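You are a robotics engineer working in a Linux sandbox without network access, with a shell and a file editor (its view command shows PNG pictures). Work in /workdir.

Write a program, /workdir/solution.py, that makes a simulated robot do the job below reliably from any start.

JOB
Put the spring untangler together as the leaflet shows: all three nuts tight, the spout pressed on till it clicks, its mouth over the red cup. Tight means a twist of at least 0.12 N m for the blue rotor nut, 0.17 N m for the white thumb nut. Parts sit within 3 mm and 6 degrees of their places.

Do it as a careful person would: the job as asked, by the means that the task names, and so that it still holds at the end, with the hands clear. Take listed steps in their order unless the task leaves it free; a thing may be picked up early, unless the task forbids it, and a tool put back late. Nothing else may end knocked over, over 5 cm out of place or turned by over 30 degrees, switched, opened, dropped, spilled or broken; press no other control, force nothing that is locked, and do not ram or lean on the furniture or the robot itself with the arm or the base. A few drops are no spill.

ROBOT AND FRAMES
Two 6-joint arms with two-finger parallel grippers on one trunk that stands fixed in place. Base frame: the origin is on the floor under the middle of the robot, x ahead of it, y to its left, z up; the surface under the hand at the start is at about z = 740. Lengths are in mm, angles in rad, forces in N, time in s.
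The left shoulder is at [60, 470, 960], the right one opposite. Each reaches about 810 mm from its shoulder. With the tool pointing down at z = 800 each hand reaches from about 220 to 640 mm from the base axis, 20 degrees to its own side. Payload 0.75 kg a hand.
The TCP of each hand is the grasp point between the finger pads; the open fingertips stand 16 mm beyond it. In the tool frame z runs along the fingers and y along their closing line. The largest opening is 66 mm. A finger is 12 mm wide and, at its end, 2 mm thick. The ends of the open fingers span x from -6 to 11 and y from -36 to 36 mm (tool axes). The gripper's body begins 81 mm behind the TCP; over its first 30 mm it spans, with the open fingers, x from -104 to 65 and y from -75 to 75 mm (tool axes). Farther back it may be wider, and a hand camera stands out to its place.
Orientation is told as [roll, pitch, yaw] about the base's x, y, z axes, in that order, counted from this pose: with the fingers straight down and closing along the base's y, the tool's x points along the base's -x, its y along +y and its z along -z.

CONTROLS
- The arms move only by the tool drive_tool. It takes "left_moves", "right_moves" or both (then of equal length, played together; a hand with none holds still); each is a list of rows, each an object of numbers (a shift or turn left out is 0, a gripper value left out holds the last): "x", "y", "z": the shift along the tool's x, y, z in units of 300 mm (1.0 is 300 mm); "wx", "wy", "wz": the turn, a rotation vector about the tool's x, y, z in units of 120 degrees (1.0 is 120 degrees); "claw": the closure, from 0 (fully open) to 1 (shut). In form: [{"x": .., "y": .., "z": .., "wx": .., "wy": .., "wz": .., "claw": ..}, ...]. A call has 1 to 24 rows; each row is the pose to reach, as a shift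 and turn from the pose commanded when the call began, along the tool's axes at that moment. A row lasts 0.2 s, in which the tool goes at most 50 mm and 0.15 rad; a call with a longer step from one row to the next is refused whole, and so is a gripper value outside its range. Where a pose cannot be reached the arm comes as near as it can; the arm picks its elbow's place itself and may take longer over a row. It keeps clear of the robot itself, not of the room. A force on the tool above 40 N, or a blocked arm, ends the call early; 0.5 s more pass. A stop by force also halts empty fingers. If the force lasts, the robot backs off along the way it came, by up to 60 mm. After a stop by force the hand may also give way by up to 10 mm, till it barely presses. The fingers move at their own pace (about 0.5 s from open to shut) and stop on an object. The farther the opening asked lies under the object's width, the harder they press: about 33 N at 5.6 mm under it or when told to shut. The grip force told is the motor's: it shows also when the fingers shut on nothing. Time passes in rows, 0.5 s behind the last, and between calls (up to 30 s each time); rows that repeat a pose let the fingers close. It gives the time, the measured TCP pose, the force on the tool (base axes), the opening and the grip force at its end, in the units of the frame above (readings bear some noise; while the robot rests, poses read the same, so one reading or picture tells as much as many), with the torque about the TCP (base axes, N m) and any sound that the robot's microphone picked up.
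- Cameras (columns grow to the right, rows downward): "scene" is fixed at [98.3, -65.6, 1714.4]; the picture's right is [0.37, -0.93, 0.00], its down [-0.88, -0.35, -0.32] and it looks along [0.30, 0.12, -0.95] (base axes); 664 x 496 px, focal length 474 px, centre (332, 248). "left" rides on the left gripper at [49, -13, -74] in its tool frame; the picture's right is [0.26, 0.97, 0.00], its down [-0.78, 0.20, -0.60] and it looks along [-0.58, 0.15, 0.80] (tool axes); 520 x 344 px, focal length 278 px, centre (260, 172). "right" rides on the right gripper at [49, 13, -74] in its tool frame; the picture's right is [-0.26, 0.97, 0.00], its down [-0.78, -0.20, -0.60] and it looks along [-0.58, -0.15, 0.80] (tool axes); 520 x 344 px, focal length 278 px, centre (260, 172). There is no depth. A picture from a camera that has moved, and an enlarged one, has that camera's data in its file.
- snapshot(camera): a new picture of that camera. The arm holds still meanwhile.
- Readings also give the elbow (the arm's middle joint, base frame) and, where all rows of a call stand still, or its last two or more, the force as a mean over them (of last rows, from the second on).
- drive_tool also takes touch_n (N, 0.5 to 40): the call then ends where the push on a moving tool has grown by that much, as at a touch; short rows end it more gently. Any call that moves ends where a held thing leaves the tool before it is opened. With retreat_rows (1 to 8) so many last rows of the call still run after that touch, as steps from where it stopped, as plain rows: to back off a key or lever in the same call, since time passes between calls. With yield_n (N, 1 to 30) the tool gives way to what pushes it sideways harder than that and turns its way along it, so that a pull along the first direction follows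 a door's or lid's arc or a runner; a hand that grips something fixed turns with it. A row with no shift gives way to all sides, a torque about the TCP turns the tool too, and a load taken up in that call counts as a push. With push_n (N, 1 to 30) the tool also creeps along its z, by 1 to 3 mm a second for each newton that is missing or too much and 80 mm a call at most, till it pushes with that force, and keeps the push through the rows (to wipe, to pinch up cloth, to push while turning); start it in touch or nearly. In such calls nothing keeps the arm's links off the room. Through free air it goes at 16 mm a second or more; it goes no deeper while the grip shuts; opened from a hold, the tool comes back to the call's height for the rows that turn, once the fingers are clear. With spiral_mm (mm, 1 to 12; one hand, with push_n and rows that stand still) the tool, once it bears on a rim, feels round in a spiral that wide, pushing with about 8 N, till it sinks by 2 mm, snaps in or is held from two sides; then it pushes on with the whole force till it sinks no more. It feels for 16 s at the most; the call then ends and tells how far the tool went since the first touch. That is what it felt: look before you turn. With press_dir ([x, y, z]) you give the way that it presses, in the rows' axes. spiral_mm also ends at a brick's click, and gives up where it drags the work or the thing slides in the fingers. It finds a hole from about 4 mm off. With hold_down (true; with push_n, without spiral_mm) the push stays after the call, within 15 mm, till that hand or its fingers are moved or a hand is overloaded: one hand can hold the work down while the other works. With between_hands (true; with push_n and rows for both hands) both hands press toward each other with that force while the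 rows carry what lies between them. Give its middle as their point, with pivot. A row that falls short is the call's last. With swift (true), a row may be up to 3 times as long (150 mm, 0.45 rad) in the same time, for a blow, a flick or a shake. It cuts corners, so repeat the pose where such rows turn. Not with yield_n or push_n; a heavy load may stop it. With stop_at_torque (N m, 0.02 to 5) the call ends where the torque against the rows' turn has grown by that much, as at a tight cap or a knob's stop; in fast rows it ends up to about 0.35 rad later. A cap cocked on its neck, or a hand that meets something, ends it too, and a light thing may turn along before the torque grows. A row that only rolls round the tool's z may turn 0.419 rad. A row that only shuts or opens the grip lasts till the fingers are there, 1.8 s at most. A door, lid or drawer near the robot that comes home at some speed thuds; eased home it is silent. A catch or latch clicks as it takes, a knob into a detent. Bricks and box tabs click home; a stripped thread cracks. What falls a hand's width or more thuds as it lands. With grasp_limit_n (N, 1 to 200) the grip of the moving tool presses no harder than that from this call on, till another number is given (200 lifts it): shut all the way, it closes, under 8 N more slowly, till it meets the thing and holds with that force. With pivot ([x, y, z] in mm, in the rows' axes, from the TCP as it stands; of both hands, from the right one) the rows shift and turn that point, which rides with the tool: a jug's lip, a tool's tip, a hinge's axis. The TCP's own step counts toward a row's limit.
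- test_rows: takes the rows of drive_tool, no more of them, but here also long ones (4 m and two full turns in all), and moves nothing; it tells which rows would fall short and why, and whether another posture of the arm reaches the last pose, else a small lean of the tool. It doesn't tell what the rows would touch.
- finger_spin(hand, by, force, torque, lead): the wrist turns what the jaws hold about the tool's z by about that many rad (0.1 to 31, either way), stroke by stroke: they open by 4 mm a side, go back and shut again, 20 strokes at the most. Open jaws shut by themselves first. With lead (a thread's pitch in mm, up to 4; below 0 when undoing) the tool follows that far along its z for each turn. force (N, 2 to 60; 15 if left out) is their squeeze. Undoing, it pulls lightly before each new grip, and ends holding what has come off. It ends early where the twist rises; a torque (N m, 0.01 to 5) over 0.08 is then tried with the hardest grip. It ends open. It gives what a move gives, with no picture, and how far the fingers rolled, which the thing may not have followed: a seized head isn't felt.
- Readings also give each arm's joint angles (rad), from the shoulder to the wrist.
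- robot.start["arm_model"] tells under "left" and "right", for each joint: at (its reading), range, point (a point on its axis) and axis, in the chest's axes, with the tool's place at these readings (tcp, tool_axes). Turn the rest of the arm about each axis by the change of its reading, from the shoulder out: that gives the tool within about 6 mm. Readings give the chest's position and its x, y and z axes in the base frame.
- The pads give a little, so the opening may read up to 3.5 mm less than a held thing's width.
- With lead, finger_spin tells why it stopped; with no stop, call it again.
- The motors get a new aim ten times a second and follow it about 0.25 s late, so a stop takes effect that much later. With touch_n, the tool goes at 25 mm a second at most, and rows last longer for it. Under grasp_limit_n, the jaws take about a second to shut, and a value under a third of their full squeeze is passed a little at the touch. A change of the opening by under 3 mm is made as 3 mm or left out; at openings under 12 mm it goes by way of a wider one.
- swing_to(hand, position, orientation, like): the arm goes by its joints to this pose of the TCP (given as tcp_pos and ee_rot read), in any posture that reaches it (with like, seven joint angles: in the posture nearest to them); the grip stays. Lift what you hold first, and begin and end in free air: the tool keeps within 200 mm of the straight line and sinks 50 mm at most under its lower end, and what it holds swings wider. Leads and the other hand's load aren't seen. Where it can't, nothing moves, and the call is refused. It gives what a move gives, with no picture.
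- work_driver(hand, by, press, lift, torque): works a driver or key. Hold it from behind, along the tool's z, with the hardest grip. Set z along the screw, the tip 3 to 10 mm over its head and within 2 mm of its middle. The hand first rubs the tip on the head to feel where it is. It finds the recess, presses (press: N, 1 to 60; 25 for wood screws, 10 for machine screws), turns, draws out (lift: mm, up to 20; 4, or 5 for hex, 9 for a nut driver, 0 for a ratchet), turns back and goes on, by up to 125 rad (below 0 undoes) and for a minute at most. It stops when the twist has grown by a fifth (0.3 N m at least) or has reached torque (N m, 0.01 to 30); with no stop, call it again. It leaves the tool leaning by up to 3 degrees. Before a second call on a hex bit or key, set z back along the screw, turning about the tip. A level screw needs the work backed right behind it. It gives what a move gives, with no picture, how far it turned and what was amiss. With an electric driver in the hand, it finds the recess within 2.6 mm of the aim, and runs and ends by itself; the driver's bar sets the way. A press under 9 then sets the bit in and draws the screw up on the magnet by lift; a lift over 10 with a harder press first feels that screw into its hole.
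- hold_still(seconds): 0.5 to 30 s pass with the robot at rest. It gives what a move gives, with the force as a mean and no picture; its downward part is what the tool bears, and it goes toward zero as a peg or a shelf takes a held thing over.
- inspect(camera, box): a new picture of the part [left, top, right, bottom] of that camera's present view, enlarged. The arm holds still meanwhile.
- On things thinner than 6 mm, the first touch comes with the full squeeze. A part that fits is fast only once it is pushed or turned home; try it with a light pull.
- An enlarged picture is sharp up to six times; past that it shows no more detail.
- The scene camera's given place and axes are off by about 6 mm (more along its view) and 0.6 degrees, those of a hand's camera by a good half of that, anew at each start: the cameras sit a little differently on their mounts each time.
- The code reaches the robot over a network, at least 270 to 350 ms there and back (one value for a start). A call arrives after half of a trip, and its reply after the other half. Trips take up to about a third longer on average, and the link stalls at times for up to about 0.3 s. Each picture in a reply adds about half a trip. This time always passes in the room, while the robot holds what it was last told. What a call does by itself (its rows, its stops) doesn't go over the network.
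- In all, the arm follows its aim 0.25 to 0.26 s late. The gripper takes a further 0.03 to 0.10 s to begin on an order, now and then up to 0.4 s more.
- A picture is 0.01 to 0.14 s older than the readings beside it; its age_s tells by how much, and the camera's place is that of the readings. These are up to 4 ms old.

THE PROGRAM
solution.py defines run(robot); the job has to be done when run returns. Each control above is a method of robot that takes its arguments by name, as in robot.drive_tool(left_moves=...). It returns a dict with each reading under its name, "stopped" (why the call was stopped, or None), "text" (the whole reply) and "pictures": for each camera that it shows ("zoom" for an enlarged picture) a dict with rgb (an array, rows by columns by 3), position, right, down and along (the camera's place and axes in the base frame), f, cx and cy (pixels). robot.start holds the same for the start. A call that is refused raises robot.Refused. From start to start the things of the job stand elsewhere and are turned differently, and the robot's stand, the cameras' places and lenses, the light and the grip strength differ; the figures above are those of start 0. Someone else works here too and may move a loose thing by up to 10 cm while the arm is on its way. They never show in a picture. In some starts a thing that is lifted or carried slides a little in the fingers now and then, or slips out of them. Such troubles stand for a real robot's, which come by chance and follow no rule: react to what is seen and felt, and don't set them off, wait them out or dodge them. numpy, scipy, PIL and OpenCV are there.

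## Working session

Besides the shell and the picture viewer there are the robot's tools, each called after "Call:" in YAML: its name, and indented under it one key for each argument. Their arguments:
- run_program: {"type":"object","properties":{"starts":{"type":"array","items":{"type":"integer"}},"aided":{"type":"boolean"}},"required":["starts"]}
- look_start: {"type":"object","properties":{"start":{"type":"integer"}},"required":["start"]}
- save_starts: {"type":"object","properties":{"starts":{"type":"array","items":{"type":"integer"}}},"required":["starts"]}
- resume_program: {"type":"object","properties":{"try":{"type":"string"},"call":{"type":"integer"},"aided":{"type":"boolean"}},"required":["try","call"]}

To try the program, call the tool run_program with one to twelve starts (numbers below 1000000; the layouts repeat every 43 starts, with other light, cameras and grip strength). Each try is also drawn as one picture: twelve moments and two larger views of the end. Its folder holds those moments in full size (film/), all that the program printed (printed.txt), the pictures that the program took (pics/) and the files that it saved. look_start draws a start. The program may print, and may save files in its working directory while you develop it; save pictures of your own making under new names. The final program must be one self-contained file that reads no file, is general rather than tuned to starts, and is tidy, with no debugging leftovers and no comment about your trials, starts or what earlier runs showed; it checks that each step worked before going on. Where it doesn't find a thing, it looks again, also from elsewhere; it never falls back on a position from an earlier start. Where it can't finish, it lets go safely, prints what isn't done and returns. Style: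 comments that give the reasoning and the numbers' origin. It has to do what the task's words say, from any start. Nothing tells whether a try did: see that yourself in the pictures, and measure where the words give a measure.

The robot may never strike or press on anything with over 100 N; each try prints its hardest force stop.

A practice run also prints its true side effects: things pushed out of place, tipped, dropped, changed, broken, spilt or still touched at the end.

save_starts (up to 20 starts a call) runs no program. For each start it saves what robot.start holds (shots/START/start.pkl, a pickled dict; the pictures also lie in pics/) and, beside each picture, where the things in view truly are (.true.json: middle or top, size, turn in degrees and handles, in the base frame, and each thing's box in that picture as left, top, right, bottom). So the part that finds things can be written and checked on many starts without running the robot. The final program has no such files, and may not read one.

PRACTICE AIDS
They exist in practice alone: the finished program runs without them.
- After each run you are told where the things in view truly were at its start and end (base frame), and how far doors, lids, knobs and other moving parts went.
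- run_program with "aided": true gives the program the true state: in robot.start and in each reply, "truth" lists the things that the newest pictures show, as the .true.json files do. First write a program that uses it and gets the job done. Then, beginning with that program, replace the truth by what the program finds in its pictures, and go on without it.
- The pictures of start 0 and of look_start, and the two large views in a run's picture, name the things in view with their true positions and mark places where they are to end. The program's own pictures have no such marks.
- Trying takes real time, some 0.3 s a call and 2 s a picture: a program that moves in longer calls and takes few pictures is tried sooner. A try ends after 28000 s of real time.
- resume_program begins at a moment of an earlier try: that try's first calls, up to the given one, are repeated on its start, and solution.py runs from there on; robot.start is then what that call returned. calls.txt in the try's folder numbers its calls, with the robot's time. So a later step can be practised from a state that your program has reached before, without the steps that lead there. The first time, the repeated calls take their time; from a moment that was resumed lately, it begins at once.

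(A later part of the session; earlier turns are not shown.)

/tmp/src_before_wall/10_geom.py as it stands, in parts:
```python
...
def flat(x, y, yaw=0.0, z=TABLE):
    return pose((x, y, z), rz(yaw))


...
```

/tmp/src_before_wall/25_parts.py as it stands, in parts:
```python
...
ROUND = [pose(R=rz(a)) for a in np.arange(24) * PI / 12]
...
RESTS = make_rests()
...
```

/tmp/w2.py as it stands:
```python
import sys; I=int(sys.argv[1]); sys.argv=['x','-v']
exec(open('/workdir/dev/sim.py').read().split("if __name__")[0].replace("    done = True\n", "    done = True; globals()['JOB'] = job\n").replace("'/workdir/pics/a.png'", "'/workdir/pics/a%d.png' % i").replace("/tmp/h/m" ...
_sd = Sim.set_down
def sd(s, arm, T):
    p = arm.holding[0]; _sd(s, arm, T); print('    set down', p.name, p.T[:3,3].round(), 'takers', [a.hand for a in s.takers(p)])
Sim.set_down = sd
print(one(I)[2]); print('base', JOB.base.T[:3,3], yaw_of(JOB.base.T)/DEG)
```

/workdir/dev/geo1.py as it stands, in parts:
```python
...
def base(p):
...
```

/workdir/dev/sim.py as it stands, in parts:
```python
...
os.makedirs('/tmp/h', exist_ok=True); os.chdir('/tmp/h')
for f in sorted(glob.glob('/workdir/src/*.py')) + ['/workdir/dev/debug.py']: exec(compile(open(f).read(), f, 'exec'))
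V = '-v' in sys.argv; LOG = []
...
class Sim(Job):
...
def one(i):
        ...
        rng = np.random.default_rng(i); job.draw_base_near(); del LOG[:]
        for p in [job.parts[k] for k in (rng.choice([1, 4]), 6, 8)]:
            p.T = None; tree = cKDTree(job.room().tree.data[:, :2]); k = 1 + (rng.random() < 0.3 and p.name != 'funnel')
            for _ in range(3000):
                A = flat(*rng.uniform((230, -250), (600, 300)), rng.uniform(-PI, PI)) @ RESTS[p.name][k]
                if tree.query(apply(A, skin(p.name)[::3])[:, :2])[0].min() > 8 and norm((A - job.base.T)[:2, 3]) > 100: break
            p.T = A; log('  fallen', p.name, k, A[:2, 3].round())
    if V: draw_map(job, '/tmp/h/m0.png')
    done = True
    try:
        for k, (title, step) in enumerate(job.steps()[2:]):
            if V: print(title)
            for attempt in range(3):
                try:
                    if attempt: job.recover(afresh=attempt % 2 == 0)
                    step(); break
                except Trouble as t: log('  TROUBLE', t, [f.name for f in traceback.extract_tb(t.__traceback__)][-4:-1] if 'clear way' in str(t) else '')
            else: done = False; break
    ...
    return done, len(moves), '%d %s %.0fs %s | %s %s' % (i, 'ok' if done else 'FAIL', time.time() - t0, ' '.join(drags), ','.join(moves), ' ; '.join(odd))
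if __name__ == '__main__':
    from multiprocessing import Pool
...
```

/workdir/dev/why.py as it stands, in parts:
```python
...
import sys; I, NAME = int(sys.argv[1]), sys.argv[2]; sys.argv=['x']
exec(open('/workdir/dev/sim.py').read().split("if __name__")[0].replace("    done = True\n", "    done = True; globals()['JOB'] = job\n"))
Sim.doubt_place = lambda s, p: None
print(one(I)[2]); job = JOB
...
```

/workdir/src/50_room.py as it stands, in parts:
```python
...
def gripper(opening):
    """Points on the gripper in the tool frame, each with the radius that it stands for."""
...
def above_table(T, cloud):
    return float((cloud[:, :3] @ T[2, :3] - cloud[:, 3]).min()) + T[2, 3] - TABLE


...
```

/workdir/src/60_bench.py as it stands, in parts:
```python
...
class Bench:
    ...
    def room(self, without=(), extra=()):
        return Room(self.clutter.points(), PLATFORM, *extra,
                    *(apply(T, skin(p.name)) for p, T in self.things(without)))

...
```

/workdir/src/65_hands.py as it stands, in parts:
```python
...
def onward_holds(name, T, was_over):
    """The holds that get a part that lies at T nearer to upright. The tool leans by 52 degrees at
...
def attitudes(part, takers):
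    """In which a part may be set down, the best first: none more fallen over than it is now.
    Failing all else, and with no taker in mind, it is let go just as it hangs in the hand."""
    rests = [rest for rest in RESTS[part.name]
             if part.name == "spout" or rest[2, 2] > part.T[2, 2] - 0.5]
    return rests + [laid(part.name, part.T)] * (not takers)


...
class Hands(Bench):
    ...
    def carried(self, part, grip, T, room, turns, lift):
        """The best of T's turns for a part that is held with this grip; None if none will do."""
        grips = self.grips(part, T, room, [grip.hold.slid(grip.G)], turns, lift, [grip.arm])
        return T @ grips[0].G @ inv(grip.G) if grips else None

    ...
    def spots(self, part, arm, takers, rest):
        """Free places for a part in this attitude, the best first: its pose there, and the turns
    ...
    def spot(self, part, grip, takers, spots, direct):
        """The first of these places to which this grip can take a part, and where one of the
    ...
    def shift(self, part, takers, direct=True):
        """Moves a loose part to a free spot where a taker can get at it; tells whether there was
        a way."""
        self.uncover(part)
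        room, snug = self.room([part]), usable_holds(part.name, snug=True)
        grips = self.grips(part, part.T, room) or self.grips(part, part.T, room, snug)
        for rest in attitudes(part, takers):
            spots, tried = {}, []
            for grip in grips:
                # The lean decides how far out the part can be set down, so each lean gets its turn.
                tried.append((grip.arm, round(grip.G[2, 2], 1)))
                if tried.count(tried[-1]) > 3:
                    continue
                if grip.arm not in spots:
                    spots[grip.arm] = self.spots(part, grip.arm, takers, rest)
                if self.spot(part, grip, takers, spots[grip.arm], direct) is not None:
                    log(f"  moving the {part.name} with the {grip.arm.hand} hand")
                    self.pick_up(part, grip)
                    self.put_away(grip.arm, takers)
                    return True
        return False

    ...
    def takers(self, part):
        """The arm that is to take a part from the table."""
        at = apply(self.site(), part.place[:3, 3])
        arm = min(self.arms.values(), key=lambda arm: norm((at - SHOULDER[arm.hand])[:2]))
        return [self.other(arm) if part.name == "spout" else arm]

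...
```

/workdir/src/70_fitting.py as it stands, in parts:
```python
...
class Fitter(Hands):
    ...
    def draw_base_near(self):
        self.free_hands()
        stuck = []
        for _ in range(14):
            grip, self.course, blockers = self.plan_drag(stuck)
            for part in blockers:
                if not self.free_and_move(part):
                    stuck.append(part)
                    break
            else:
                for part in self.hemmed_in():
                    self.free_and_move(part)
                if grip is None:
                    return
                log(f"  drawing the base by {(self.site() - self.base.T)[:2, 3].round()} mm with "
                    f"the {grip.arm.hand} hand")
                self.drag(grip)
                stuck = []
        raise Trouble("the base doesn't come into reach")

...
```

Call:
run_program:
  starts: [33,119,162,226,231,237,239,244,247,250,253,254]

```text
start 33: the program ran to its end; ended at 1951 s after 1119 calls; force stops 0; side effects: none; picture: runs/050_start33/film.png
truly, at the start (base frame, mm): untangler base middle [536.0, 8.0, 823.0], turned -81.0 degrees; orange rotor middle [383.0, 69.0, 748.0], turned -178.0 degrees; clear drum middle [566.0, 237.0, 775.0], turned 151.0 degrees; black drum lid middle [368.0, 175.0, 751.0], turned -70.0 degrees; red catch cup middle [311.0, -205.0, 764.0], turned 156.0 degrees; yellow funnel middle [579.0, -237.0, 778.0], turned 35.0 degrees; blue rotor nut middle [324.0, -21.0, 747.0], turned 24.0 degrees; white thumb nut middle [381.0, -61.0, 747.0], turned -148.0 degrees; white thumb nut middle [403.0, -177.0, 747.0], turned 42.0 degrees; grey outlet spout middle [389.0, -83.0, 759.0], turned -51.0 degrees; peg board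 middle [533.0, -227.0, 759.0], turned -72.0 degrees; brass thumb nut middle [463.0, -333.0, 747.0], turned -90.0 degrees; ram bar middle [400.0, -390.0, 747.0], turned -90.0 degrees; steel lever middle [330.0, -393.0, 754.0], turned 180.0 degrees; red spacer middle [523.0, -335.0, 750.0], turned -90.0 degrees; brass thumb nut middle [463.0, -393.0, 747.0], turned -90.0 degrees
truly, at the end (base frame, mm): untangler base middle [408.0, 102.0, 823.0], turned -77.0 degrees; orange rotor middle [401.0, 135.0, 829.0], turned -19.0 degrees; clear drum middle [400.0, 135.0, 847.0], turned -169.0 degrees; black drum lid middle [400.0, 135.0, 893.0], turned -77.0 degrees; red catch cup middle [422.0, 46.0, 836.0], turned 3.0 degrees; yellow funnel middle [396.0, 153.0, 913.0], turned 133.0 degrees; white thumb nut middle [451.0, 147.0, 897.0], turned 154.0 degrees; white thumb nut middle [350.0, 123.0, 897.0], turned 114.0 degrees; grey outlet spout middle [413.0, 81.0, 907.0], turned -77.0 degrees; steel lever middle [330.0, -393.0, 754.0], turned 180.0 degrees; ram bar middle [400.0, -390.0, 747.0], turned -90.0 degrees; black ball knob middle [330.0, -540.0, 753.0], turned -90.0 degrees; brass die middle [400.0, -540.0, 751.0], turned -90.0 degrees; brass thumb nut middle [463.0, -393.0, 747.0], turned -90.0 degrees; brass thumb nut middle [463.0, -333.0, 747.0], turned -90.0 degrees; red spacer middle [523.0, -390.0, 750.0], turned -90.0 degrees
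[1119 t1951] END at step 14 of 14

start 119: the program ran to its end; ended at 1871 s after 1074 calls; force stops 0; side effects: none; picture: runs/050_start119/film.png
truly, at the start (base frame, mm): untangler base middle [536.0, 8.0, 823.0], turned -81.0 degrees; orange rotor middle [383.0, 69.0, 748.0], turned -178.0 degrees; clear drum middle [566.0, 237.0, 775.0], turned 151.0 degrees; black drum lid middle [368.0, 175.0, 751.0], turned -70.0 degrees; red catch cup middle [311.0, -205.0, 764.0], turned 156.0 degrees; yellow funnel middle [579.0, -237.0, 778.0], turned 35.0 degrees; blue rotor nut middle [324.0, -21.0, 747.0], turned 24.0 degrees; white thumb nut middle [381.0, -61.0, 747.0], turned -148.0 degrees; white thumb nut middle [403.0, -177.0, 747.0], turned 42.0 degrees; grey outlet spout middle [389.0, -83.0, 759.0], turned -51.0 degrees; brass thumb nut middle [463.0, -333.0, 747.0], turned -90.0 degrees; peg board middle [533.0, -227.0, 759.0], turned -72.0 degrees; ram bar middle [400.0, -390.0, 747.0], turned -90.0 degrees; steel lever middle [330.0, -393.0, 754.0], turned 180.0 degrees; red spacer middle [523.0, -335.0, 750.0], turned -90.0 degrees; brass thumb nut middle [463.0, -393.0, 747.0], turned -90.0 degrees
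truly, at the end (base frame, mm): untangler base middle [447.0, 88.0, 823.0], turned -61.0 degrees; clear drum middle [432.0, 117.0, 847.0], turned 108.0 degrees; black drum lid middle [431.0, 117.0, 893.0], turned -61.0 degrees; red catch cup middle [476.0, 37.0, 836.0], turned 4.0 degrees; yellow funnel middle [423.0, 132.0, 913.0], turned 135.0 degrees; white thumb nut middle [477.0, 142.0, 897.0], turned 176.0 degrees; white thumb nut middle [385.0, 93.0, 897.0], turned 160.0 degrees; grey outlet spout middle [458.0, 68.0, 907.0], turned -62.0 degrees; steel lever middle [330.0, -393.0, 754.0], turned 180.0 degrees; ram bar middle [400.0, -390.0, 747.0], turned -90.0 degrees; black ball knob middle [330.0, -540.0, 753.0], turned -90.0 degrees; brass die middle [400.0, -540.0, 751.0], turned -90.0 degrees; brass thumb nut middle [463.0, -393.0, 747.0], turned -90.0 degrees; brass thumb nut middle [463.0, -333.0, 747.0], turned -90.0 degrees; red spacer middle [523.0, -390.0, 750.0], turned -90.0 degrees; red spacer middle [523.0, -335.0, 750.0], turned -90.0 degrees
[1074 t1870] END at step 14 of 14

start 162: the program ran to its end; ended at 1879 s after 1043 calls; force stops 0; side effects: none; picture: runs/050_start162/film.png
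truly, at the start (base frame, mm): untangler base middle [536.0, 8.0, 823.0], turned -81.0 degrees; orange rotor middle [383.0, 69.0, 748.0], turned -178.0 degrees; clear drum middle [566.0, 237.0, 775.0], turned 151.0 degrees; black drum lid middle [368.0, 175.0, 751.0], turned -70.0 degrees; red catch cup middle [311.0, -205.0, 764.0], turned 156.0 degrees; yellow funnel middle [579.0, -237.0, 778.0], turned 35.0 degrees; blue rotor nut middle [324.0, -21.0, 747.0], turned 24.0 degrees; white thumb nut middle [381.0, -61.0, 747.0], turned -148.0 degrees; white thumb nut middle [403.0, -177.0, 747.0], turned 42.0 degrees; grey outlet spout middle [389.0, -83.0, 759.0], turned -51.0 degrees; brass thumb nut middle [463.0, -333.0, 747.0], turned -90.0 degrees; steel lever middle [330.0, -393.0, 754.0], turned 180.0 degrees; peg board middle [533.0, -227.0, 759.0], turned -72.0 degrees
truly, at the end (base frame, mm): untangler base middle [422.0, 110.0, 823.0], turned -50.0 degrees; orange rotor middle [400.0, 136.0, 829.0], turned 24.0 degrees; clear drum middle [400.0, 136.0, 847.0], turned 118.0 degrees; black drum lid middle [400.0, 135.0, 893.0], turned -50.0 degrees; red catch cup middle [460.0, 65.0, 836.0], turned 0.0 degrees; yellow funnel middle [388.0, 150.0, 913.0], turned 134.0 degrees; white thumb nut middle [440.0, 169.0, 897.0], turned 171.0 degrees; white thumb nut middle [360.0, 103.0, 897.0], turned 97.0 degrees; grey outlet spout middle [435.0, 92.0, 907.0], turned -51.0 degrees; steel lever middle [330.0, -393.0, 754.0], turned 180.0 degrees; black ball knob middle [330.0, -540.0, 753.0], turned -90.0 degrees; ram bar middle [400.0, -390.0, 747.0], turned -90.0 degrees; brass die middle [400.0, -540.0, 751.0], turned -90.0 degrees; brass thumb nut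 middle [463.0, -393.0, 747.0], turned -90.0 degrees; brass thumb nut middle [463.0, -333.0, 747.0], turned -90.0 degrees; red spacer middle [523.0, -390.0, 750.0], turned -90.0 degrees
[1043 t1879] END at step 14 of 14

start 226: the program ran to its end; ended at 1846 s after 1050 calls; force stops 0; side effects: none; picture: runs/050_start226/film.png
truly, at the start (base frame, mm): untangler base middle [480.0, -1.0, 823.0], turned 89.0 degrees; orange rotor middle [354.0, -66.0, 748.0], turned -76.0 degrees; clear drum middle [499.0, 172.0, 775.0], turned -143.0 degrees; black drum lid middle [284.0, 118.0, 751.0], turned 11.0 degrees; red catch cup middle [262.0, -205.0, 764.0], turned -34.0 degrees; yellow funnel middle [620.0, -189.0, 758.0], turned 140.0 degrees; blue rotor nut middle [363.0, -154.0, 747.0], turned -127.0 degrees; white thumb nut middle [379.0, 58.0, 747.0], turned 134.0 degrees; white thumb nut middle [348.0, -204.0, 747.0], turned 160.0 degrees; grey outlet spout middle [334.0, -48.0, 758.0], turned -17.0 degrees; brass thumb nut middle [413.0, -383.0, 747.0], turned -90.0 degrees; red spacer middle [473.0, -385.0, 750.0], turned -90.0 degrees; ram bar middle [350.0, -440.0, 747.0], turned -90.0 degrees; peg board middle [528.0, -194.0, 759.0], turned -73.0 degrees; brass thumb nut middle [413.0, -443.0, 747.0], turned -90.0 degrees; steel lever middle [280.0, -443.0, 754.0], turned 180.0 degrees
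truly, at the end (base frame, mm): untangler base middle [364.0, -64.0, 823.0], turned 82.0 degrees; orange rotor middle [359.0, -98.0, 829.0], turned -173.0 degrees; clear drum middle [360.0, -97.0, 847.0], turned 131.0 degrees; black drum lid middle [360.0, -98.0, 893.0], turned 82.0 degrees; red catch cup middle [372.0, -6.0, 836.0], turned -100.0 degrees; yellow funnel middle [357.0, -115.0, 913.0], turned -143.0 degrees; white thumb nut middle [411.0, -104.0, 897.0], turned -55.0 degrees; white thumb nut middle [308.0, -90.0, 897.0], turned 99.0 degrees; grey outlet spout middle [367.0, -42.0, 907.0], turned 82.0 degrees; steel lever middle [280.0, -443.0, 754.0], turned 180.0 degrees; ram bar middle [350.0, -440.0, 747.0], turned -90.0 degrees; brass thumb nut middle [413.0, -383.0, 747.0], turned -90.0 degrees; brass thumb nut middle [413.0, -443.0, 747.0], turned -90.0 degrees; black ball knob middle [280.0, -590.0, 753.0], turned -90.0 degrees; brass die middle [350.0, -590.0, 751.0], turned -90.0 degrees; red spacer middle [473.0, -385.0, 750.0], turned -90.0 degrees
[1050 t1845] END at step 14 of 14

start 231: the program ran to its end; ended at 1576 s after 886 calls; force stops 0; side effects: none; picture: runs/050_start231/film.png
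truly, at the start (base frame, mm): untangler base middle [517.0, -8.0, 823.0], turned -148.0 degrees; orange rotor middle [289.0, 42.0, 748.0], turned -95.0 degrees; clear drum middle [565.0, 173.0, 775.0], turned -85.0 degrees; black drum lid middle [441.0, 197.0, 751.0], turned -179.0 degrees; red catch cup middle [292.0, -239.0, 764.0], turned -179.0 degrees; yellow funnel middle [482.0, -181.0, 766.0], turned -102.0 degrees; blue rotor nut middle [351.0, 33.0, 747.0], turned -96.0 degrees; white thumb nut middle [278.0, -67.0, 747.0], turned -70.0 degrees; white thumb nut middle [379.0, -256.0, 747.0], turned 121.0 degrees; grey outlet spout middle [333.0, -115.0, 749.0], turned -124.0 degrees; brass thumb nut middle [463.0, -333.0, 747.0], turned -90.0 degrees; ram bar middle [400.0, -390.0, 747.0], turned -90.0 degrees; steel lever middle [330.0, -393.0, 754.0], turned -180.0 degrees; peg board middle [558.0, -204.0, 759.0], turned -89.0 degrees; red spacer middle [523.0, -335.0, 750.0], turned -90.0 degrees; brass thumb nut middle [463.0, -393.0, 747.0], turned -90.0 degrees
truly, at the end (base frame, mm): untangler base middle [381.0, -112.0, 823.0], turned -143.0 degrees; orange rotor middle [408.0, -91.0, 829.0], turned -112.0 degrees; clear drum middle [408.0, -91.0, 847.0], turned -141.0 degrees; black drum lid middle [408.0, -92.0, 893.0], turned -143.0 degrees; red catch cup middle [335.0, -147.0, 836.0], turned 157.0 degrees; yellow funnel middle [422.0, -81.0, 913.0], turned -80.0 degrees; white thumb nut middle [376.0, -50.0, 897.0], turned -148.0 degrees; white thumb nut middle [440.0, -133.0, 897.0], turned -138.0 degrees; grey outlet spout middle [364.0, -126.0, 907.0], turned -142.0 degrees; steel lever middle [330.0, -393.0, 754.0], turned -180.0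 degrees; black ball knob middle [330.0, -540.0, 753.0], turned -90.0 degrees; ram bar middle [400.0, -390.0, 747.0], turned -90.0 degrees; brass die middle [400.0, -540.0, 751.0], turned -90.0 degrees; brass thumb nut middle [463.0, -393.0, 747.0], turned -90.0 degrees; brass thumb nut middle [463.0, -333.0, 747.0], turned -90.0 degrees
[886 t1576] END at step 14 of 14

start 237: the program ran to its end; ended at 1760 s after 1020 calls; force stops 0; side effects: none; picture: runs/050_start237/film.png
truly, at the start (base frame, mm): untangler base middle [531.0, -39.0, 823.0], turned -88.0 degrees; orange rotor middle [386.0, 49.0, 748.0], turned -90.0 degrees; clear drum middle [564.0, 169.0, 775.0], turned 120.0 degrees; black drum lid middle [338.0, 182.0, 751.0], turned -78.0 degrees; red catch cup middle [316.0, -199.0, 764.0], turned -17.0 degrees; yellow funnel middle [659.0, -296.0, 757.0], turned 82.0 degrees; blue rotor nut middle [374.0, -49.0, 747.0], turned 7.0 degrees; white thumb nut middle [283.0, -76.0, 747.0], turned -72.0 degrees; white thumb nut middle [364.0, -116.0, 747.0], turned -178.0 degrees; grey outlet spout middle [379.0, 65.0, 758.0], turned -102.0 degrees; brass thumb nut middle [463.0, -333.0, 747.0], turned -90.0 degrees; steel lever middle [330.0, -393.0, 754.0], turned 180.0 degrees; ram bar middle [400.0, -390.0, 747.0], turned -90.0 degrees; red spacer middle [523.0, -335.0, 750.0], turned -90.0 degrees; peg board middle [579.0, -237.0, 759.0], turned -78.0 degrees; red spacer middle [523.0, -390.0, 750.0], turned -90.0 degrees
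truly, at the end (base frame, mm): untangler base middle [384.0, -162.0, 823.0], turned -119.0 degrees; orange rotor middle [400.0, -132.0, 829.0], turned -120.0 degrees; clear drum middle [400.0, -132.0, 847.0], turned -18.0 degrees; black drum lid middle [400.0, -132.0, 893.0], turned -119.0 degrees; red catch cup middle [356.0, -212.0, 836.0], turned -16.0 degrees; yellow funnel middle [408.0, -116.0, 913.0], turned 118.0 degrees; blue rotor nut middle [400.0, -132.0, 844.0], turned 128.0 degrees; white thumb nut middle [354.0, -107.0, 897.0], turned -159.0 degrees; white thumb nut middle [445.0, -158.0, 897.0], turned -109.0 degrees; grey outlet spout middle [373.0, -181.0, 907.0], turned -119.0 degrees; steel lever middle [330.0, -393.0, 754.0], turned 180.0 degrees; black ball knob middle [330.0, -540.0, 753.0], turned -90.0 degrees; ram bar middle [400.0, -390.0, 747.0], turned -90.0 degrees; brass die middle [400.0, -540.0, 751.0], turned -90.0 degrees; brass thumb nut middle [463.0, -393.0, 747.0], turned -90.0 degrees; brass thumb nut middle [463.0, -333.0, 747.0], turned -90.0 degrees
[1020 t1760] END at step 14 of 14

start 239: the program ran to its end; ended at 1702 s after 970 calls; force stops 0; side effects: none; picture: runs/050_start239/film.png
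truly, at the start (base frame, mm): untangler base middle [499.0, -6.0, 823.0], turned 118.0 degrees; orange rotor middle [331.0, 79.0, 748.0], turned -85.0 degrees; clear drum middle [516.0, 177.0, 775.0], turned -64.0 degrees; black drum lid middle [373.0, 174.0, 751.0], turned -91.0 degrees; red catch cup middle [370.0, -241.0, 764.0], turned 12.0 degrees; yellow funnel middle [553.0, -183.0, 778.0], turned 22.0 degrees; blue rotor nut middle [328.0, -176.0, 747.0], turned 44.0 degrees; white thumb nut middle [308.0, 0.0, 747.0], turned 83.0 degrees; white thumb nut middle [286.0, -276.0, 747.0], turned -92.0 degrees; grey outlet spout middle [299.0, -106.0, 749.0], turned 114.0 degrees; steel lever middle [330.0, -393.0, 754.0], turned 180.0 degrees; brass thumb nut middle [463.0, -333.0, 747.0], turned -90.0 degrees; ram bar middle [400.0, -390.0, 747.0], turned -90.0 degrees; peg board middle [496.0, -184.0, 759.0], turned -92.0 degrees; brass thumb nut middle [463.0, -393.0, 747.0], turned -90.0 degrees; red spacer middle [523.0, -335.0, 750.0], turned -90.0 degrees
truly, at the end (base frame, mm): untangler base middle [372.0, 133.0, 823.0], turned 129.0 degrees; orange rotor middle [394.0, 107.0, 829.0], turned 24.0 degrees; clear drum middle [394.0, 106.0, 847.0], turned -70.0 degrees; black drum lid middle [394.0, 107.0, 893.0], turned 129.0 degrees; red catch cup middle [335.0, 177.0, 836.0], turned 50.0 degrees; yellow funnel middle [406.0, 93.0, 913.0], turned 62.0 degrees; blue rotor nut middle [394.0, 107.0, 844.0], turned -142.0 degrees; white thumb nut middle [353.0, 74.0, 897.0], turned -170.0 degrees; white thumb nut middle [434.0, 140.0, 897.0], turned -124.0 degrees; grey outlet spout middle [358.0, 150.0, 907.0], turned 129.0 degrees; steel lever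 middle [330.0, -393.0, 754.0], turned 180.0 degrees; black ball knob middle [330.0, -540.0, 753.0], turned -90.0 degrees; ram bar middle [400.0, -390.0, 747.0], turned -90.0 degrees; brass die middle [400.0, -540.0, 751.0], turned -90.0 degrees; brass thumb nut middle [463.0, -393.0, 747.0], turned -90.0 degrees; brass thumb nut middle [463.0, -333.0, 747.0], turned -90.0 degrees
[970 t1702] END at step 14 of 14

start 244: the program ran to its end; ended at 1747 s after 967 calls; force stops 0; side effects: none; picture: runs/050_start244/film.png
truly, at the start (base frame, mm): untangler base middle [522.0, -26.0, 823.0], turned -162.0 degrees; orange rotor middle [302.0, 5.0, 748.0], turned 64.0 degrees; clear drum middle [541.0, 197.0, 775.0], turned 132.0 degrees; black drum lid middle [402.0, 196.0, 751.0], turned -95.0 degrees; red catch cup middle [354.0, -240.0, 764.0], turned 104.0 degrees; yellow funnel middle [584.0, -259.0, 766.0], turned -129.0 degrees; blue rotor nut middle [315.0, -138.0, 747.0], turned -80.0 degrees; white thumb nut middle [364.0, -167.0, 747.0], turned 59.0 degrees; white thumb nut middle [335.0, 88.0, 747.0], turned -43.0 degrees; grey outlet spout middle [322.0, -23.0, 754.0], turned 74.0 degrees; brass thumb nut middle [463.0, -333.0, 747.0], turned -90.0 degrees; peg board middle [555.0, -191.0, 759.0], turned -95.0 degrees; ram bar middle [400.0, -390.0, 747.0], turned -90.0 degrees; steel lever middle [330.0, -393.0, 754.0], turned -180.0 degrees; red spacer middle [523.0, -335.0, 750.0], turned -90.0 degrees; brass thumb nut middle [463.0, -393.0, 747.0], turned -90.0 degrees
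truly, at the end (base frame, mm): untangler base middle [365.0, -97.0, 823.0], turned -163.0 degrees; orange rotor middle [397.0, -87.0, 829.0], turned 92.0 degrees; clear drum middle [398.0, -87.0, 847.0], turned 86.0 degrees; black drum lid middle [397.0, -87.0, 893.0], turned -163.0 degrees; red catch cup middle [309.0, -113.0, 836.0], turned 32.0 degrees; yellow funnel middle [414.0, -81.0, 913.0], turned -96.0 degrees; blue rotor nut middle [397.0, -87.0, 844.0], turned -48.0 degrees; white thumb nut middle [412.0, -136.0, 897.0], turned 82.0 degrees; white thumb nut middle [382.0, -37.0, 897.0], turned -14.0 degrees; grey outlet spout middle [344.0, -104.0, 907.0], turned -163.0 degrees; steel lever middle [330.0, -393.0, 754.0], turned -180.0 degrees; black ball knob middle [330.0, -540.0, 753.0], turned -90.0 degrees; ram bar middle [400.0, -390.0, 747.0], turned -90.0 degrees; brass die middle [400.0, -540.0, 751.0], turned -90.0 degrees; brass thumb nut middle [463.0, -393.0, 747.0], turned -90.0 degrees; brass thumb nut middle [463.0, -333.0, 747.0], turned -90.0 degrees
[967 t1747] END at step 14 of 14

start 247: the program ran to its end; ended at 1881 s after 1102 calls; force stops 0; side effects: none; picture: runs/050_start247/film.png
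truly, at the start (base frame, mm): untangler base middle [544.0, 16.0, 823.0], turned 177.0 degrees; orange rotor middle [373.0, -5.0, 748.0], turned 175.0 degrees; clear drum middle [599.0, 162.0, 775.0], turned 125.0 degrees; black drum lid middle [394.0, 203.0, 751.0], turned -93.0 degrees; red catch cup middle [424.0, -110.0, 764.0], turned -119.0 degrees; yellow funnel middle [395.0, -279.0, 766.0], turned -167.0 degrees; blue rotor nut middle [336.0, -84.0, 747.0], turned 49.0 degrees; white thumb nut middle [498.0, 152.0, 747.0], turned 30.0 degrees; white thumb nut middle [363.0, 61.0, 747.0], turned -171.0 degrees; grey outlet spout middle [322.0, -124.0, 758.0], turned -112.0 degrees; peg board middle [535.0, -201.0, 759.0], turned -90.0 degrees; brass thumb nut middle [463.0, -333.0, 747.0], turned -90.0 degrees; ram bar middle [400.0, -390.0, 747.0], turned -90.0 degrees; steel lever middle [330.0, -393.0, 754.0], turned 180.0 degrees; red spacer middle [523.0, -335.0, 750.0], turned -90.0 degrees; brass thumb nut middle [463.0, -393.0, 747.0], turned -90.0 degrees
truly, at the end (base frame, mm): untangler base middle [346.0, 82.0, 823.0], turned 170.0 degrees; clear drum middle [379.0, 76.0, 847.0], turned 131.0 degrees; black drum lid middle [379.0, 75.0, 893.0], turned 170.0 degrees; red catch cup middle [289.0, 92.0, 836.0], turned -113.0 degrees; yellow funnel middle [397.0, 72.0, 913.0], turned -40.0 degrees; white thumb nut middle [389.0, 127.0, 897.0], turned -158.0 degrees; white thumb nut middle [371.0, 24.0, 897.0], turned -159.0 degrees; grey outlet spout middle [324.0, 85.0, 907.0], turned 170.0 degrees; steel lever middle [330.0, -393.0, 754.0], turned 180.0 degrees; black ball knob middle [330.0, -540.0, 753.0], turned -90.0 degrees; ram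 bar middle [400.0, -390.0, 747.0], turned -90.0 degrees; brass die middle [400.0, -540.0, 751.0], turned -90.0 degrees; brass thumb nut middle [463.0, -393.0, 747.0], turned -90.0 degrees; brass thumb nut middle [463.0, -333.0, 747.0], turned -90.0 degrees
[1102 t1881] END at step 14 of 14

start 250: the program ran to its end; ended at 1666 s after 928 calls; force stops 0; side effects: none; picture: runs/050_start250/film.png
truly, at the start (base frame, mm): untangler base middle [462.0, 54.0, 823.0], turned -86.0 degrees; orange rotor middle [346.0, 86.0, 748.0], turned -176.0 degrees; clear drum middle [511.0, 215.0, 775.0], turned 95.0 degrees; black drum lid middle [295.0, 206.0, 751.0], turned -80.0 degrees; red catch cup middle [245.0, 18.0, 764.0], turned -158.0 degrees; yellow funnel middle [489.0, -131.0, 778.0], turned 159.0 degrees; blue rotor nut middle [565.0, 88.0, 747.0], turned -131.0 degrees; white thumb nut middle [237.0, 90.0, 747.0], turned 103.0 degrees; white thumb nut middle [389.0, -201.0, 747.0], turned -13.0 degrees; grey outlet spout middle [331.0, -35.0, 749.0], turned -52.0 degrees; peg board middle [489.0, -148.0, 759.0], turned -96.0 degrees; brass thumb nut middle [413.0, -283.0, 747.0], turned -90.0 degrees; ram bar middle [350.0, -340.0, 747.0], turned -90.0 degrees; leaflet middle [720.0, 12.0, 873.0], turned -83.0 degrees; steel lever middle [280.0, -343.0, 754.0], turned 180.0 degrees; red spacer middle [473.0, -285.0, 750.0], turned -90.0 degrees
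truly, at the end (base frame, mm): untangler base middle [376.0, 103.0, 823.0], turned -79.0 degrees; orange rotor middle [369.0, 136.0, 829.0], turned -63.0 degrees; clear drum middle [369.0, 137.0, 847.0], turned 152.0 degrees; black drum lid middle [369.0, 136.0, 893.0], turned -78.0 degrees; red catch cup middle [387.0, 46.0, 836.0], turned -55.0 degrees; yellow funnel middle [366.0, 154.0, 913.0], turned 125.0 degrees; blue rotor nut middle [369.0, 136.0, 844.0], turned -133.0 degrees; white thumb nut middle [420.0, 147.0, 897.0], turned -103.0 degrees; white thumb nut middle [318.0, 126.0, 897.0], turned -113.0 degrees; grey outlet spout middle [381.0, 82.0, 907.0], turned -78.0 degrees; steel lever middle [280.0, -343.0, 754.0], turned 180.0 degrees; black ball knob middle [280.0, -490.0, 753.0], turned -90.0 degrees; ram bar middle [350.0, -340.0, 747.0], turned -90.0 degrees; brass die middle [350.0, -490.0, 751.0], turned -90.0 degrees; brass thumb nut middle [413.0, -343.0, 747.0], turned -90.0 degrees; brass thumb nut middle [413.0, -283.0, 747.0], turned -90.0 degrees
[928 t1665] END at step 14 of 14

start 253: the program ran to its end; ended at 1655 s after 1009 calls; force stops 0; side effects: none; picture: runs/050_start253/film.png
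truly, at the start (base frame, mm): untangler base middle [504.0, 45.0, 823.0], turned -170.0 degrees; orange rotor middle [314.0, 157.0, 748.0], turned -110.0 degrees; clear drum middle [592.0, 187.0, 775.0], turned -7.0 degrees; black drum lid middle [419.0, 300.0, 751.0], turned 20.0 degrees; red catch cup middle [338.0, -76.0, 764.0], turned -79.0 degrees; yellow funnel middle [321.0, 41.0, 766.0], turned -87.0 degrees; blue rotor nut middle [412.0, -67.0, 747.0], turned -36.0 degrees; white thumb nut middle [405.0, -153.0, 747.0], turned 147.0 degrees; white thumb nut middle [272.0, -126.0, 747.0], turned 79.0 degrees; grey outlet spout middle [532.0, -130.0, 761.0], turned 134.0 degrees; brass thumb nut middle [463.0, -233.0, 747.0], turned -90.0 degrees; steel lever middle [330.0, -293.0, 754.0], turned -180.0 degrees; ram bar middle [400.0, -290.0, 747.0], turned -90.0 degrees; brass thumb nut middle [463.0, -293.0, 747.0], turned -90.0 degrees; red spacer middle [523.0, -235.0, 750.0], turned -90.0 degrees; peg board middle [578.0, -109.0, 759.0], turned -99.0 degrees
truly, at the end (base frame, mm): untangler base middle [360.0, 148.0, 823.0], turned 177.0 degrees; orange rotor middle [394.0, 146.0, 829.0], turned 162.0 degrees; clear drum middle [393.0, 146.0, 847.0], turned 11.0 degrees; black drum lid middle [394.0, 146.0, 893.0], turned 177.0 degrees; red catch cup middle [301.0, 151.0, 836.0], turned -82.0 degrees; yellow funnel middle [412.0, 145.0, 913.0], turned -32.0 degrees; blue rotor nut middle [394.0, 146.0, 844.0], turned 6.0 degrees; white thumb nut middle [396.0, 198.0, 897.0], turned 110.0 degrees; white thumb nut middle [391.0, 95.0, 897.0], turned 101.0 degrees; grey outlet spout middle [338.0, 149.0, 907.0], turned 177.0 degrees; black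 ball knob middle [330.0, -440.0, 753.0], turned -90.0 degrees; steel lever middle [330.0, -293.0, 754.0], turned -180.0 degrees; brass die middle [400.0, -440.0, 751.0], turned -90.0 degrees; ram bar middle [400.0, -290.0, 747.0], turned -90.0 degrees; blue bridge middle [383.0, -610.0, 765.0], turned -90.0 degrees; brass thumb nut middle [463.0, -293.0, 747.0], turned -90.0 degrees
[1009 t1654] END at step 14 of 14

start 254: the program ran to its end; ended at 1961 s after 1130 calls; force stops 0; side effects: none; picture: runs/050_start254/film.png
truly, at the start (base frame, mm): untangler base middle [491.0, -23.0, 823.0], turned -93.0 degrees; orange rotor middle [377.0, 70.0, 748.0], turned 100.0 degrees; clear drum middle [528.0, 240.0, 775.0], turned -125.0 degrees; black drum lid middle [382.0, 213.0, 751.0], turned 51.0 degrees; red catch cup middle [421.0, -159.0, 764.0], turned 3.0 degrees; yellow funnel middle [317.0, -28.0, 766.0], turned 36.0 degrees; blue rotor nut middle [594.0, 119.0, 747.0], turned 114.0 degrees; white thumb nut middle [350.0, -40.0, 747.0], turned 107.0 degrees; white thumb nut middle [335.0, -282.0, 747.0], turned -90.0 degrees; grey outlet spout middle [331.0, -136.0, 749.0], turned -144.0 degrees; brass thumb nut middle [463.0, -333.0, 747.0], turned -90.0 degrees; peg board middle [535.0, -201.0, 759.0], turned -90.0 degrees; steel lever middle [330.0, -393.0, 754.0], turned 180.0 degrees; ram bar middle [400.0, -390.0, 747.0], turned -90.0 degrees; red spacer middle [523.0, -335.0, 750.0], turned -90.0 degrees
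truly, at the end (base frame, mm): untangler base middle [410.0, 57.0, 823.0], turned -71.0 degrees; clear drum middle [398.0, 89.0, 847.0], turned 180.0 degrees; black drum lid middle [399.0, 88.0, 893.0], turned -71.0 degrees; red catch cup middle [429.0, 2.0, 836.0], turned 18.0 degrees; yellow funnel middle [393.0, 106.0, 913.0], turned 56.0 degrees; white thumb nut middle [447.0, 106.0, 897.0], turned -87.0 degrees; white thumb nut middle [349.0, 71.0, 897.0], turned 6.0 degrees; grey outlet spout middle [418.0, 36.0, 907.0], turned -71.0 degrees; steel lever middle [330.0, -393.0, 754.0], turned 180.0 degrees; ram bar middle [400.0, -390.0, 747.0], turned -90.0 degrees; black ball knob middle [330.0, -540.0, 753.0], turned -90.0 degrees; brass die middle [400.0, -540.0, 751.0], turned -90.0 degrees; brass thumb nut middle [463.0, -393.0, 747.0], turned -90.0 degrees; brass thumb nut middle [463.0, -333.0, 747.0], turned -90.0 degrees; red spacer middle [523.0, -390.0, 750.0], turned -90.0 degrees
[1130 t1961] END at step 14 of 14
```

```bash
cd /workdir
cp -r src /tmp/src_050; for s in 33 119 162 226 231 237 239 244 247 250 253 254; do echo "== $s"; grep -v "peck\|seat \|turned\|tighten\|stroke\|press \[\|pull\|drawn\|STEP\|off/tilt\|calibrated\|END\|passing" runs/050_start$s/log.txt | sed 's/ t[0-9]*\]  */] /; s/moving the //; s/ with the left hand/ L/; s/ with the right hand/ R/; s/drawing the base by //' | cut -c1-130 | tr '\n' ';'; echo; done
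```

```text
== 33
[202] spout R;[248] rotor L;[272] lid L;[301] [-127.   98.] mm L;[620] white nut R;[738] white nut R;
== 119
[211] spout R;[257] rotor L;[282] lid L;[311] [-127.   98.] mm L;[631] white nut R;[734] white nut R;
== 162
[144] rotor L;[168] lid L;[191] lid L;[215] [-127.   98.] mm L;[568] spout R;[593] white nut R;[706] white nut R;
== 226
[182] spout L;[210] rotor R;[234] blue nut R;[258] white nut L;[284] spout L;[306] [-111.  -67.] mm R;[627] white nut R;[971] funnel R;
== 231
[144] spout R;[173] funnel R;[200] [-130. -109.] mm R;
== 237
[145] blue nut R;[170] white nut R;[195] cup R;[219] [-153. -117.] mm R;[250] [-84. -80.] mm R;[282] spout L;[534] the drum lay badly in the fingers;[578] lid L;[942] funnel R;
== 239
[139] rotor L;[163] lid L;[189] [-130.  121.] mm L;[224] [-43.  55.] mm L;[291] blue nut R;[617] white nut R;[762] cup R;
== 244
[143] drum L;[168] blue nut R;[193] white nut R;[215] spout R;[244] [-153.  -73.] mm R;[624] white nut L;[782] there is no room for the fingers at the cup;
== 247
[144] rotor R;[150] the rotor isn't where it was;[174] rotor L;[197] white nut L;[225] [-178.   61.] mm L;[249] rotor L;[272] rotor R;[295] [-148.   55.] mm L;[379] spout R;[408] blue nut R;[639] the lid has slipped out of the fingers;
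== 250
[144] rotor L;[169] lid L;[196] [-84.  55.] mm L;[228] white nut L;[298] blue nut L;[577] white nut R;
== 253
[146] rotor L;[168] funnel L;[196] [-140.   94.] mm L;[275] blue nut R;[483] the lid isn't where it was;[543] white nut R;[668] white nut R;
== 254
[159] rotor L;[181] funnel R;[207] white nut R;[230] [-90.  80.] mm L;[318] blue nut L;[603] white nut L;[730] white nut R;
```

```bash
cd /workdir; export OMP_NUM_THREADS=1 OPENBLAS_NUM_THREADS=1; python3 dev/sim.py -q 500-531 534 536 537 541 600-631 634 636 637 641 700-731 734 736 737 741 > /tmp/sim_b.txt 2>&1; python3 dev/sim.py -q 10000-10031 > /tmp/sim_c.txt 2>&1; cut -c1-350 /tmp/sim_b.txt /tmp/sim_c.txt
```

```text
Still running in the background as job /tmp/bash_jobs.1000/f127e49de628 (pid 19920).
```

```bash
cut -c1-350 /tmp/sim_b.txt /tmp/sim_c.txt
```

```text
624 FAIL 41s [-94 -34] right the dish | rotor,drum,spout,bn TROUBLE there is no way to draw the base into reach
711 FAIL 22s [-114  109] left the dish | lid,spout,funnel,rotor TROUBLE no hand can get at the white nut ; TROUBLE the white nut is nowhere to be seen
725 ok 32s [-134   87] left the shaft | lid,lid,lid,funnel,wn TROUBLE the left arm can't reach along that line
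736 ok 21s [-61 125] left the dish | rotor,lid,wn,wn,spout,spout TROUBLE the left arm has no clear way ['shift', 'pick_up', 'reach_for']
ok 106 of 108 moves 4.0
10002 FAIL 41s  | wn,wn,wn,wn,wn,wn,wn,wn,spout fallen white nut 2 [558. -65.] ; fallen cup 1 [453. -23.] ; fallen funnel 1 [255. -82.] ; TROUBLE the white nut doesn't get to a hand that can fit it ; TROUBLE the white nut is nowhere to be seen
10008 FAIL 10s  |  fallen blue nut 1 [472. 220.] ; fallen cup 1 [443. -11.] ; fallen funnel 1 [536. 190.] ; TROUBLE no hand can get at the blue nut ; TROUBLE the blue nut is nowhere to be seen
10012 FAIL 34s  | bn,wn,wn,wn,wn,wn,wn,wn,spout fallen white nut 2 [ 545. -193.] ; fallen cup 1 [231. -73.] ; fallen funnel 1 [267. 120.] ; TROUBLE the white nut doesn't get to a hand that can fit it ; TROUBLE the white nut is nowhere to be seen
10022 FAIL 34s  | wn,spout,lid,wn,wn,wn,wn,wn,wn,wn,wn fallen white nut 1 [ 517. -138.] ; fallen cup 1 [538.  60.] ; fallen funnel 1 [410. 143.] ; TROUBLE the white nut doesn't get to a hand that can fit it ; TROUBLE the white nut is nowhere to be seen
10027 FAIL 38s  | bn,bn,bn,bn,bn,bn,bn,spout fallen blue nut 2 [548.  22.] ; fallen cup 1 [543. 244.] ; fallen funnel 1 [ 210. -173.] ; TROUBLE the blue nut doesn't get to a hand that can fit it ; TROUBLE the blue nut is nowhere to be seen
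10030 FAIL 24s  | funnel,bn,bn,bn,bn,bn,bn,bn,spout fallen blue nut 1 [ 289. -162.] ; fallen cup 1 [297. 267.] ; fallen funnel 1 [607.  52.] ; TROUBLE the blue nut doesn't get to a hand that can fit it ; TROUBLE the blue nut is nowhere to be seen
ok 26 of 32 moves 5.7
```

```bash
cd /workdir; export OMP_NUM_THREADS=1 OPENBLAS_NUM_THREADS=1; sed "s#/workdir/src/#/tmp/src_before_wall/#" dev/sim.py > /tmp/sim_old.py && python3 /tmp/sim_old.py 624 711 10002 10008 10012 10022 10027 10030 | cut -c1-260
```

```text
624 FAIL 38s [-94 -34] right the dish | rotor,drum,spout,bn TROUBLE there is no way to draw the base into reach
711 FAIL 22s [-114  109] left the dish | lid,spout,funnel,rotor TROUBLE no hand can get at the white nut ; TROUBLE the white nut is nowhere to be seen
10002 FAIL 38s  | wn,wn,wn,wn,wn,wn,wn,wn fallen white nut 2 [558. -65.] ; fallen cup 1 [453. -23.] ; fallen funnel 1 [255. -82.] ; TROUBLE the white nut doesn't get to a hand that can fit it ; TROUBLE the white nut is nowhere to be seen
10008 FAIL 10s  |  fallen blue nut 1 [472. 220.] ; fallen cup 1 [443. -11.] ; fallen funnel 1 [536. 190.] ; TROUBLE no hand can get at the blue nut ; TROUBLE the blue nut is nowhere to be seen
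10012 FAIL 33s  | bn,wn,wn,wn,wn,wn,wn,wn fallen white nut 2 [ 545. -193.] ; fallen cup 1 [231. -73.] ; fallen funnel 1 [267. 120.] ; TROUBLE the white nut doesn't get to a hand that can fit it ; TROUBLE the white nut is nowhere to be seen
10022 FAIL 33s  | wn,spout,lid,wn,wn,wn,wn,wn,wn,wn,wn fallen white nut 1 [ 517. -138.] ; fallen cup 1 [538.  60.] ; fallen funnel 1 [410. 143.] ; TROUBLE the white nut doesn't get to a hand that can fit it ; TROUBLE the white nut is nowhere to be seen
10027 FAIL 34s  | bn,bn,bn,bn,bn,bn,bn fallen blue nut 2 [548.  22.] ; fallen cup 1 [543. 244.] ; fallen funnel 1 [ 210. -173.] ; TROUBLE the blue nut doesn't get to a hand that can fit it ; TROUBLE the blue nut is nowhere to be seen
10030 FAIL 22s  | funnel,bn,bn,bn,bn,bn,bn,bn fallen blue nut 1 [ 289. -162.] ; fallen cup 1 [297. 267.] ; fallen funnel 1 [607.  52.] ; TROUBLE the blue nut doesn't get to a hand that can fit it ; TROUBLE the blue nut is nowhere to be seen
ok 0 of 8 moves 6.2
```

```bash
cd /workdir; export OMP_NUM_THREADS=1 OPENBLAS_NUM_THREADS=1; sed -i "s/p.T\[:3,3\].round(), 'takers'/p.T[:3,3].round(), 'axis', p.T[:3,2].round(2), 'tool', (p.T @ p.hold.G)[:3,2].round(2), 'holdz', p.hold.G[2,2].round(2), 'takers'/" /tmp/w2.py; for pair in "10022 10030" "10027 10002"; do for i in $pair; do python3 /tmp/w2.py $i > /tmp/o$i.txt 2>&1 & done; wait; done; for i in 10022 10030 10027 10002; do echo == $i; grep "fallen.*nut\|set down.*nut\|^base" /tmp/o$i.txt | cut -c1-150 | head -8; done
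```

```text
== 10022
    set down blue nut [298.   1. 740.] axis [0. 0. 1.] tool [ 0.22  0.13 -0.97] holdz -0.97 takers ['right']
    set down white nut [ 310. -288.  740.] axis [0. 0. 1.] tool [ 0.  0. -1.] holdz -1.0 takers ['right']
  fallen white nut 1 [ 517. -138.]
    set down white nut [ 423. -285.  752.] axis [0.87 0.5  0.  ] tool [ 0.25 -0.43  0.87] holdz -0.0 takers ['right']
    set down white nut [ 426. -283.  752.] axis [0.87 0.5  0.  ] tool [-0.25  0.43 -0.87] holdz -0.0 takers ['right']
    set down white nut [ 425. -285.  752.] axis [ 0.87  0.5  -0.  ] tool [-0.25  0.43 -0.87] holdz -0.0 takers ['right']
    set down white nut [ 423. -285.  752.] axis [0.87 0.5  0.  ] tool [-0.25  0.43 -0.87] holdz -0.0 takers ['right']
    set down white nut [ 423. -285.  752.] axis [0.87 0.5  0.  ] tool [-0.25  0.43 -0.87] holdz -0.0 takers ['right']
== 10030
  fallen blue nut 1 [ 289. -162.]
    set down blue nut [366.  37. 751.] axis [ 0.5  -0.87  0.  ] tool [-0. -0.  1.] holdz -0.0 takers ['left']
    set down blue nut [277. -13. 751.] axis [ 0.5  -0.87 -0.  ] tool [-0.17  0.3  -0.94] holdz -0.34 takers ['left']
    set down blue nut [277. -12. 751.] axis [ 0.5  -0.87 -0.  ] tool [-0.17  0.3   0.94] holdz -0.34 takers ['left']
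    set down blue nut [277. -13. 751.] axis [ 0.5  -0.87 -0.  ] tool [-0.17  0.3   0.94] holdz -0.34 takers ['left']
    set down blue nut [277. -17. 751.] axis [ 0.5  -0.87 -0.  ] tool [-0.17  0.3   0.94] holdz -0.34 takers ['left']
    set down blue nut [280. -15. 751.] axis [ 0.5  -0.87 -0.  ] tool [-0.17  0.3   0.94] holdz -0.34 takers ['left']
    set down blue nut [276. -15. 751.] axis [ 0.5  -0.87 -0.  ] tool [-0.17  0.3   0.94] holdz -0.34 takers ['left']
== 10027
  fallen blue nut 2 [548.  22.]
    set down blue nut [289.  -0. 754.] axis [ 0.  0. -1.] tool [ 0.18 -0.68 -0.71] holdz 0.71 takers ['left']
    set down blue nut [290.   1. 754.] axis [ 0.  0. -1.] tool [ 0. -0. -1.] holdz 1.0 takers ['left']
    set down blue nut [291.  -0. 754.] axis [ 0.  0. -1.] tool [ 0. -0. -1.] holdz 1.0 takers ['left']
    set down blue nut [292.  -1. 754.] axis [ 0.  0. -1.] tool [ 0. -0. -1.] holdz 1.0 takers ['left']
    set down blue nut [290.   1. 754.] axis [ 0.  0. -1.] tool [ 0. -0. -1.] holdz 1.0 takers ['left']
    set down blue nut [291.   1. 754.] axis [ 0.  0. -1.] tool [ 0. -0. -1.] holdz 1.0 takers ['left']
    set down blue nut [291.  -1. 754.] axis [ 0.  0. -1.] tool [ 0. -0. -1.] holdz 1.0 takers ['left']
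== 10002
  fallen white nut 2 [558. -65.]
    set down white nut [290.  58. 740.] axis [ 0. -0.  1.] tool [-0.18 -0.18 -0.97] holdz -0.97 takers ['left']
    set down white nut [270.  30. 755.] axis [ 0.  0. -1.] tool [-0.24 -0.24 -0.94] holdz 0.94 takers ['left']
    set down white nut [272.  30. 755.] axis [ 0.  0. -1.] tool [ 0. -0. -1.] holdz 1.0 takers ['left']
    set down white nut [270.  31. 755.] axis [ 0.  0. -1.] tool [ 0. -0. -1.] holdz 1.0 takers ['left']
    set down white nut [272.  30. 755.] axis [ 0. -0. -1.] tool [ 0. -0. -1.] holdz 1.0 takers ['left']
    set down white nut [270.  31. 755.] axis [ 0. -0. -1.] tool [ 0. -0. -1.] holdz 1.0 takers ['left']
    set down white nut [268.  30. 755.] axis [ 0. -0. -1.] tool [ 0. -0. -1.] holdz 1.0 takers ['left']
```

```bash
cd /workdir; export OMP_NUM_THREADS=1 OPENBLAS_NUM_THREADS=1; cat > /tmp/w4.py <<'E'
import sys; I=int(sys.argv[1]); sys.argv=['x']
exec(open('/workdir/dev/sim.py').read().split("if __name__")[0].replace("    done = True\n", "    done = True; globals()['JOB'] = job\n"))
def dp(s, p): globals()['P'] = p; raise KeyError()
Sim.doubt_place = dp
one(I); job = JOB; p = P; takers = job.takers(p); room = job.room([p])
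print(I, p.name, p.T[:3,3], p.T[:3,2], 'base', job.base.T[:2,3])
grips = job.grips(p, p.T, room); on = onward_holds(p.name, p.T, False)
print(len(grips), 'grips;', len(on), 'onward holds')
for g in grips:
    if g.hold in on:
        out = []
        for rest in attitudes(p, takers)[:2]:
            sp = job.spots(p, g.arm, takers, rest)
            out.append((len(sp), sum(job.carried(p, g, T, room, turns, 30) is not None for T, turns in sp), [job.spot(p, g, t, sp, d) is not None for t, d in ((takers, True), (takers, False), ([], False))]))
        print(g.arm.hand, 'hold', round(np.degrees(np.arccos(-g.G[2,2]))), 'cost %.1f' % g.cost, 'abovetable at goal %.1f' % max(above_table(flat(0,0) @ RESTS[p.name][int(p.T[2,2] < -.5)] @ S @ g.G, gripper(g.hold.opening)) for S in ROUND), out)
E
for pair in "10022 10030" "10027 10002"; do for i in $pair; do python3 /tmp/w4.py $i > /tmp/o$i.txt 2>&1 & done; wait; done; cat /tmp/o100{22,30,27,02}.txt | cut -c1-200
```

```text
10022 white nut [ 422.85 -283.05  752.1 ] [ 0.87  0.5  -0.  ] base [ 396.71 -104.84]
3 grips; 8 onward holds
right hold 52 cost 7.9 abovetable at goal 2.1 [(28, 0, [False, False, False]), (336, 15, [True, True, True])]
10030 blue nut [275.63 -14.51 751.5 ] [ 0.5  -0.87 -0.  ] base [440.78 176.12]
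4 grips; 8 onward holds
right hold 52 cost 3.5 abovetable at goal 2.1 [(28, 1, [False, True, True]), (332, 15, [True, True, True])]
10027 blue nut [291.01  -1.48 754.  ] [ 0.  0. -1.] base [401.37 119.54]
7 grips; 11 onward holds
right hold 135 cost 4.1 abovetable at goal 2.0 [(28, 0, [False, False, False]), (336, 0, [False, False, False])]
10002 white nut [272.8   29.23 755.  ] [ 0. -0. -1.] base [429.38 134.62]
7 grips; 11 onward holds
right hold 135 cost 5.8 abovetable at goal 2.6 [(28, 0, [False, False, False]), (336, 0, [False, False, False])]
```

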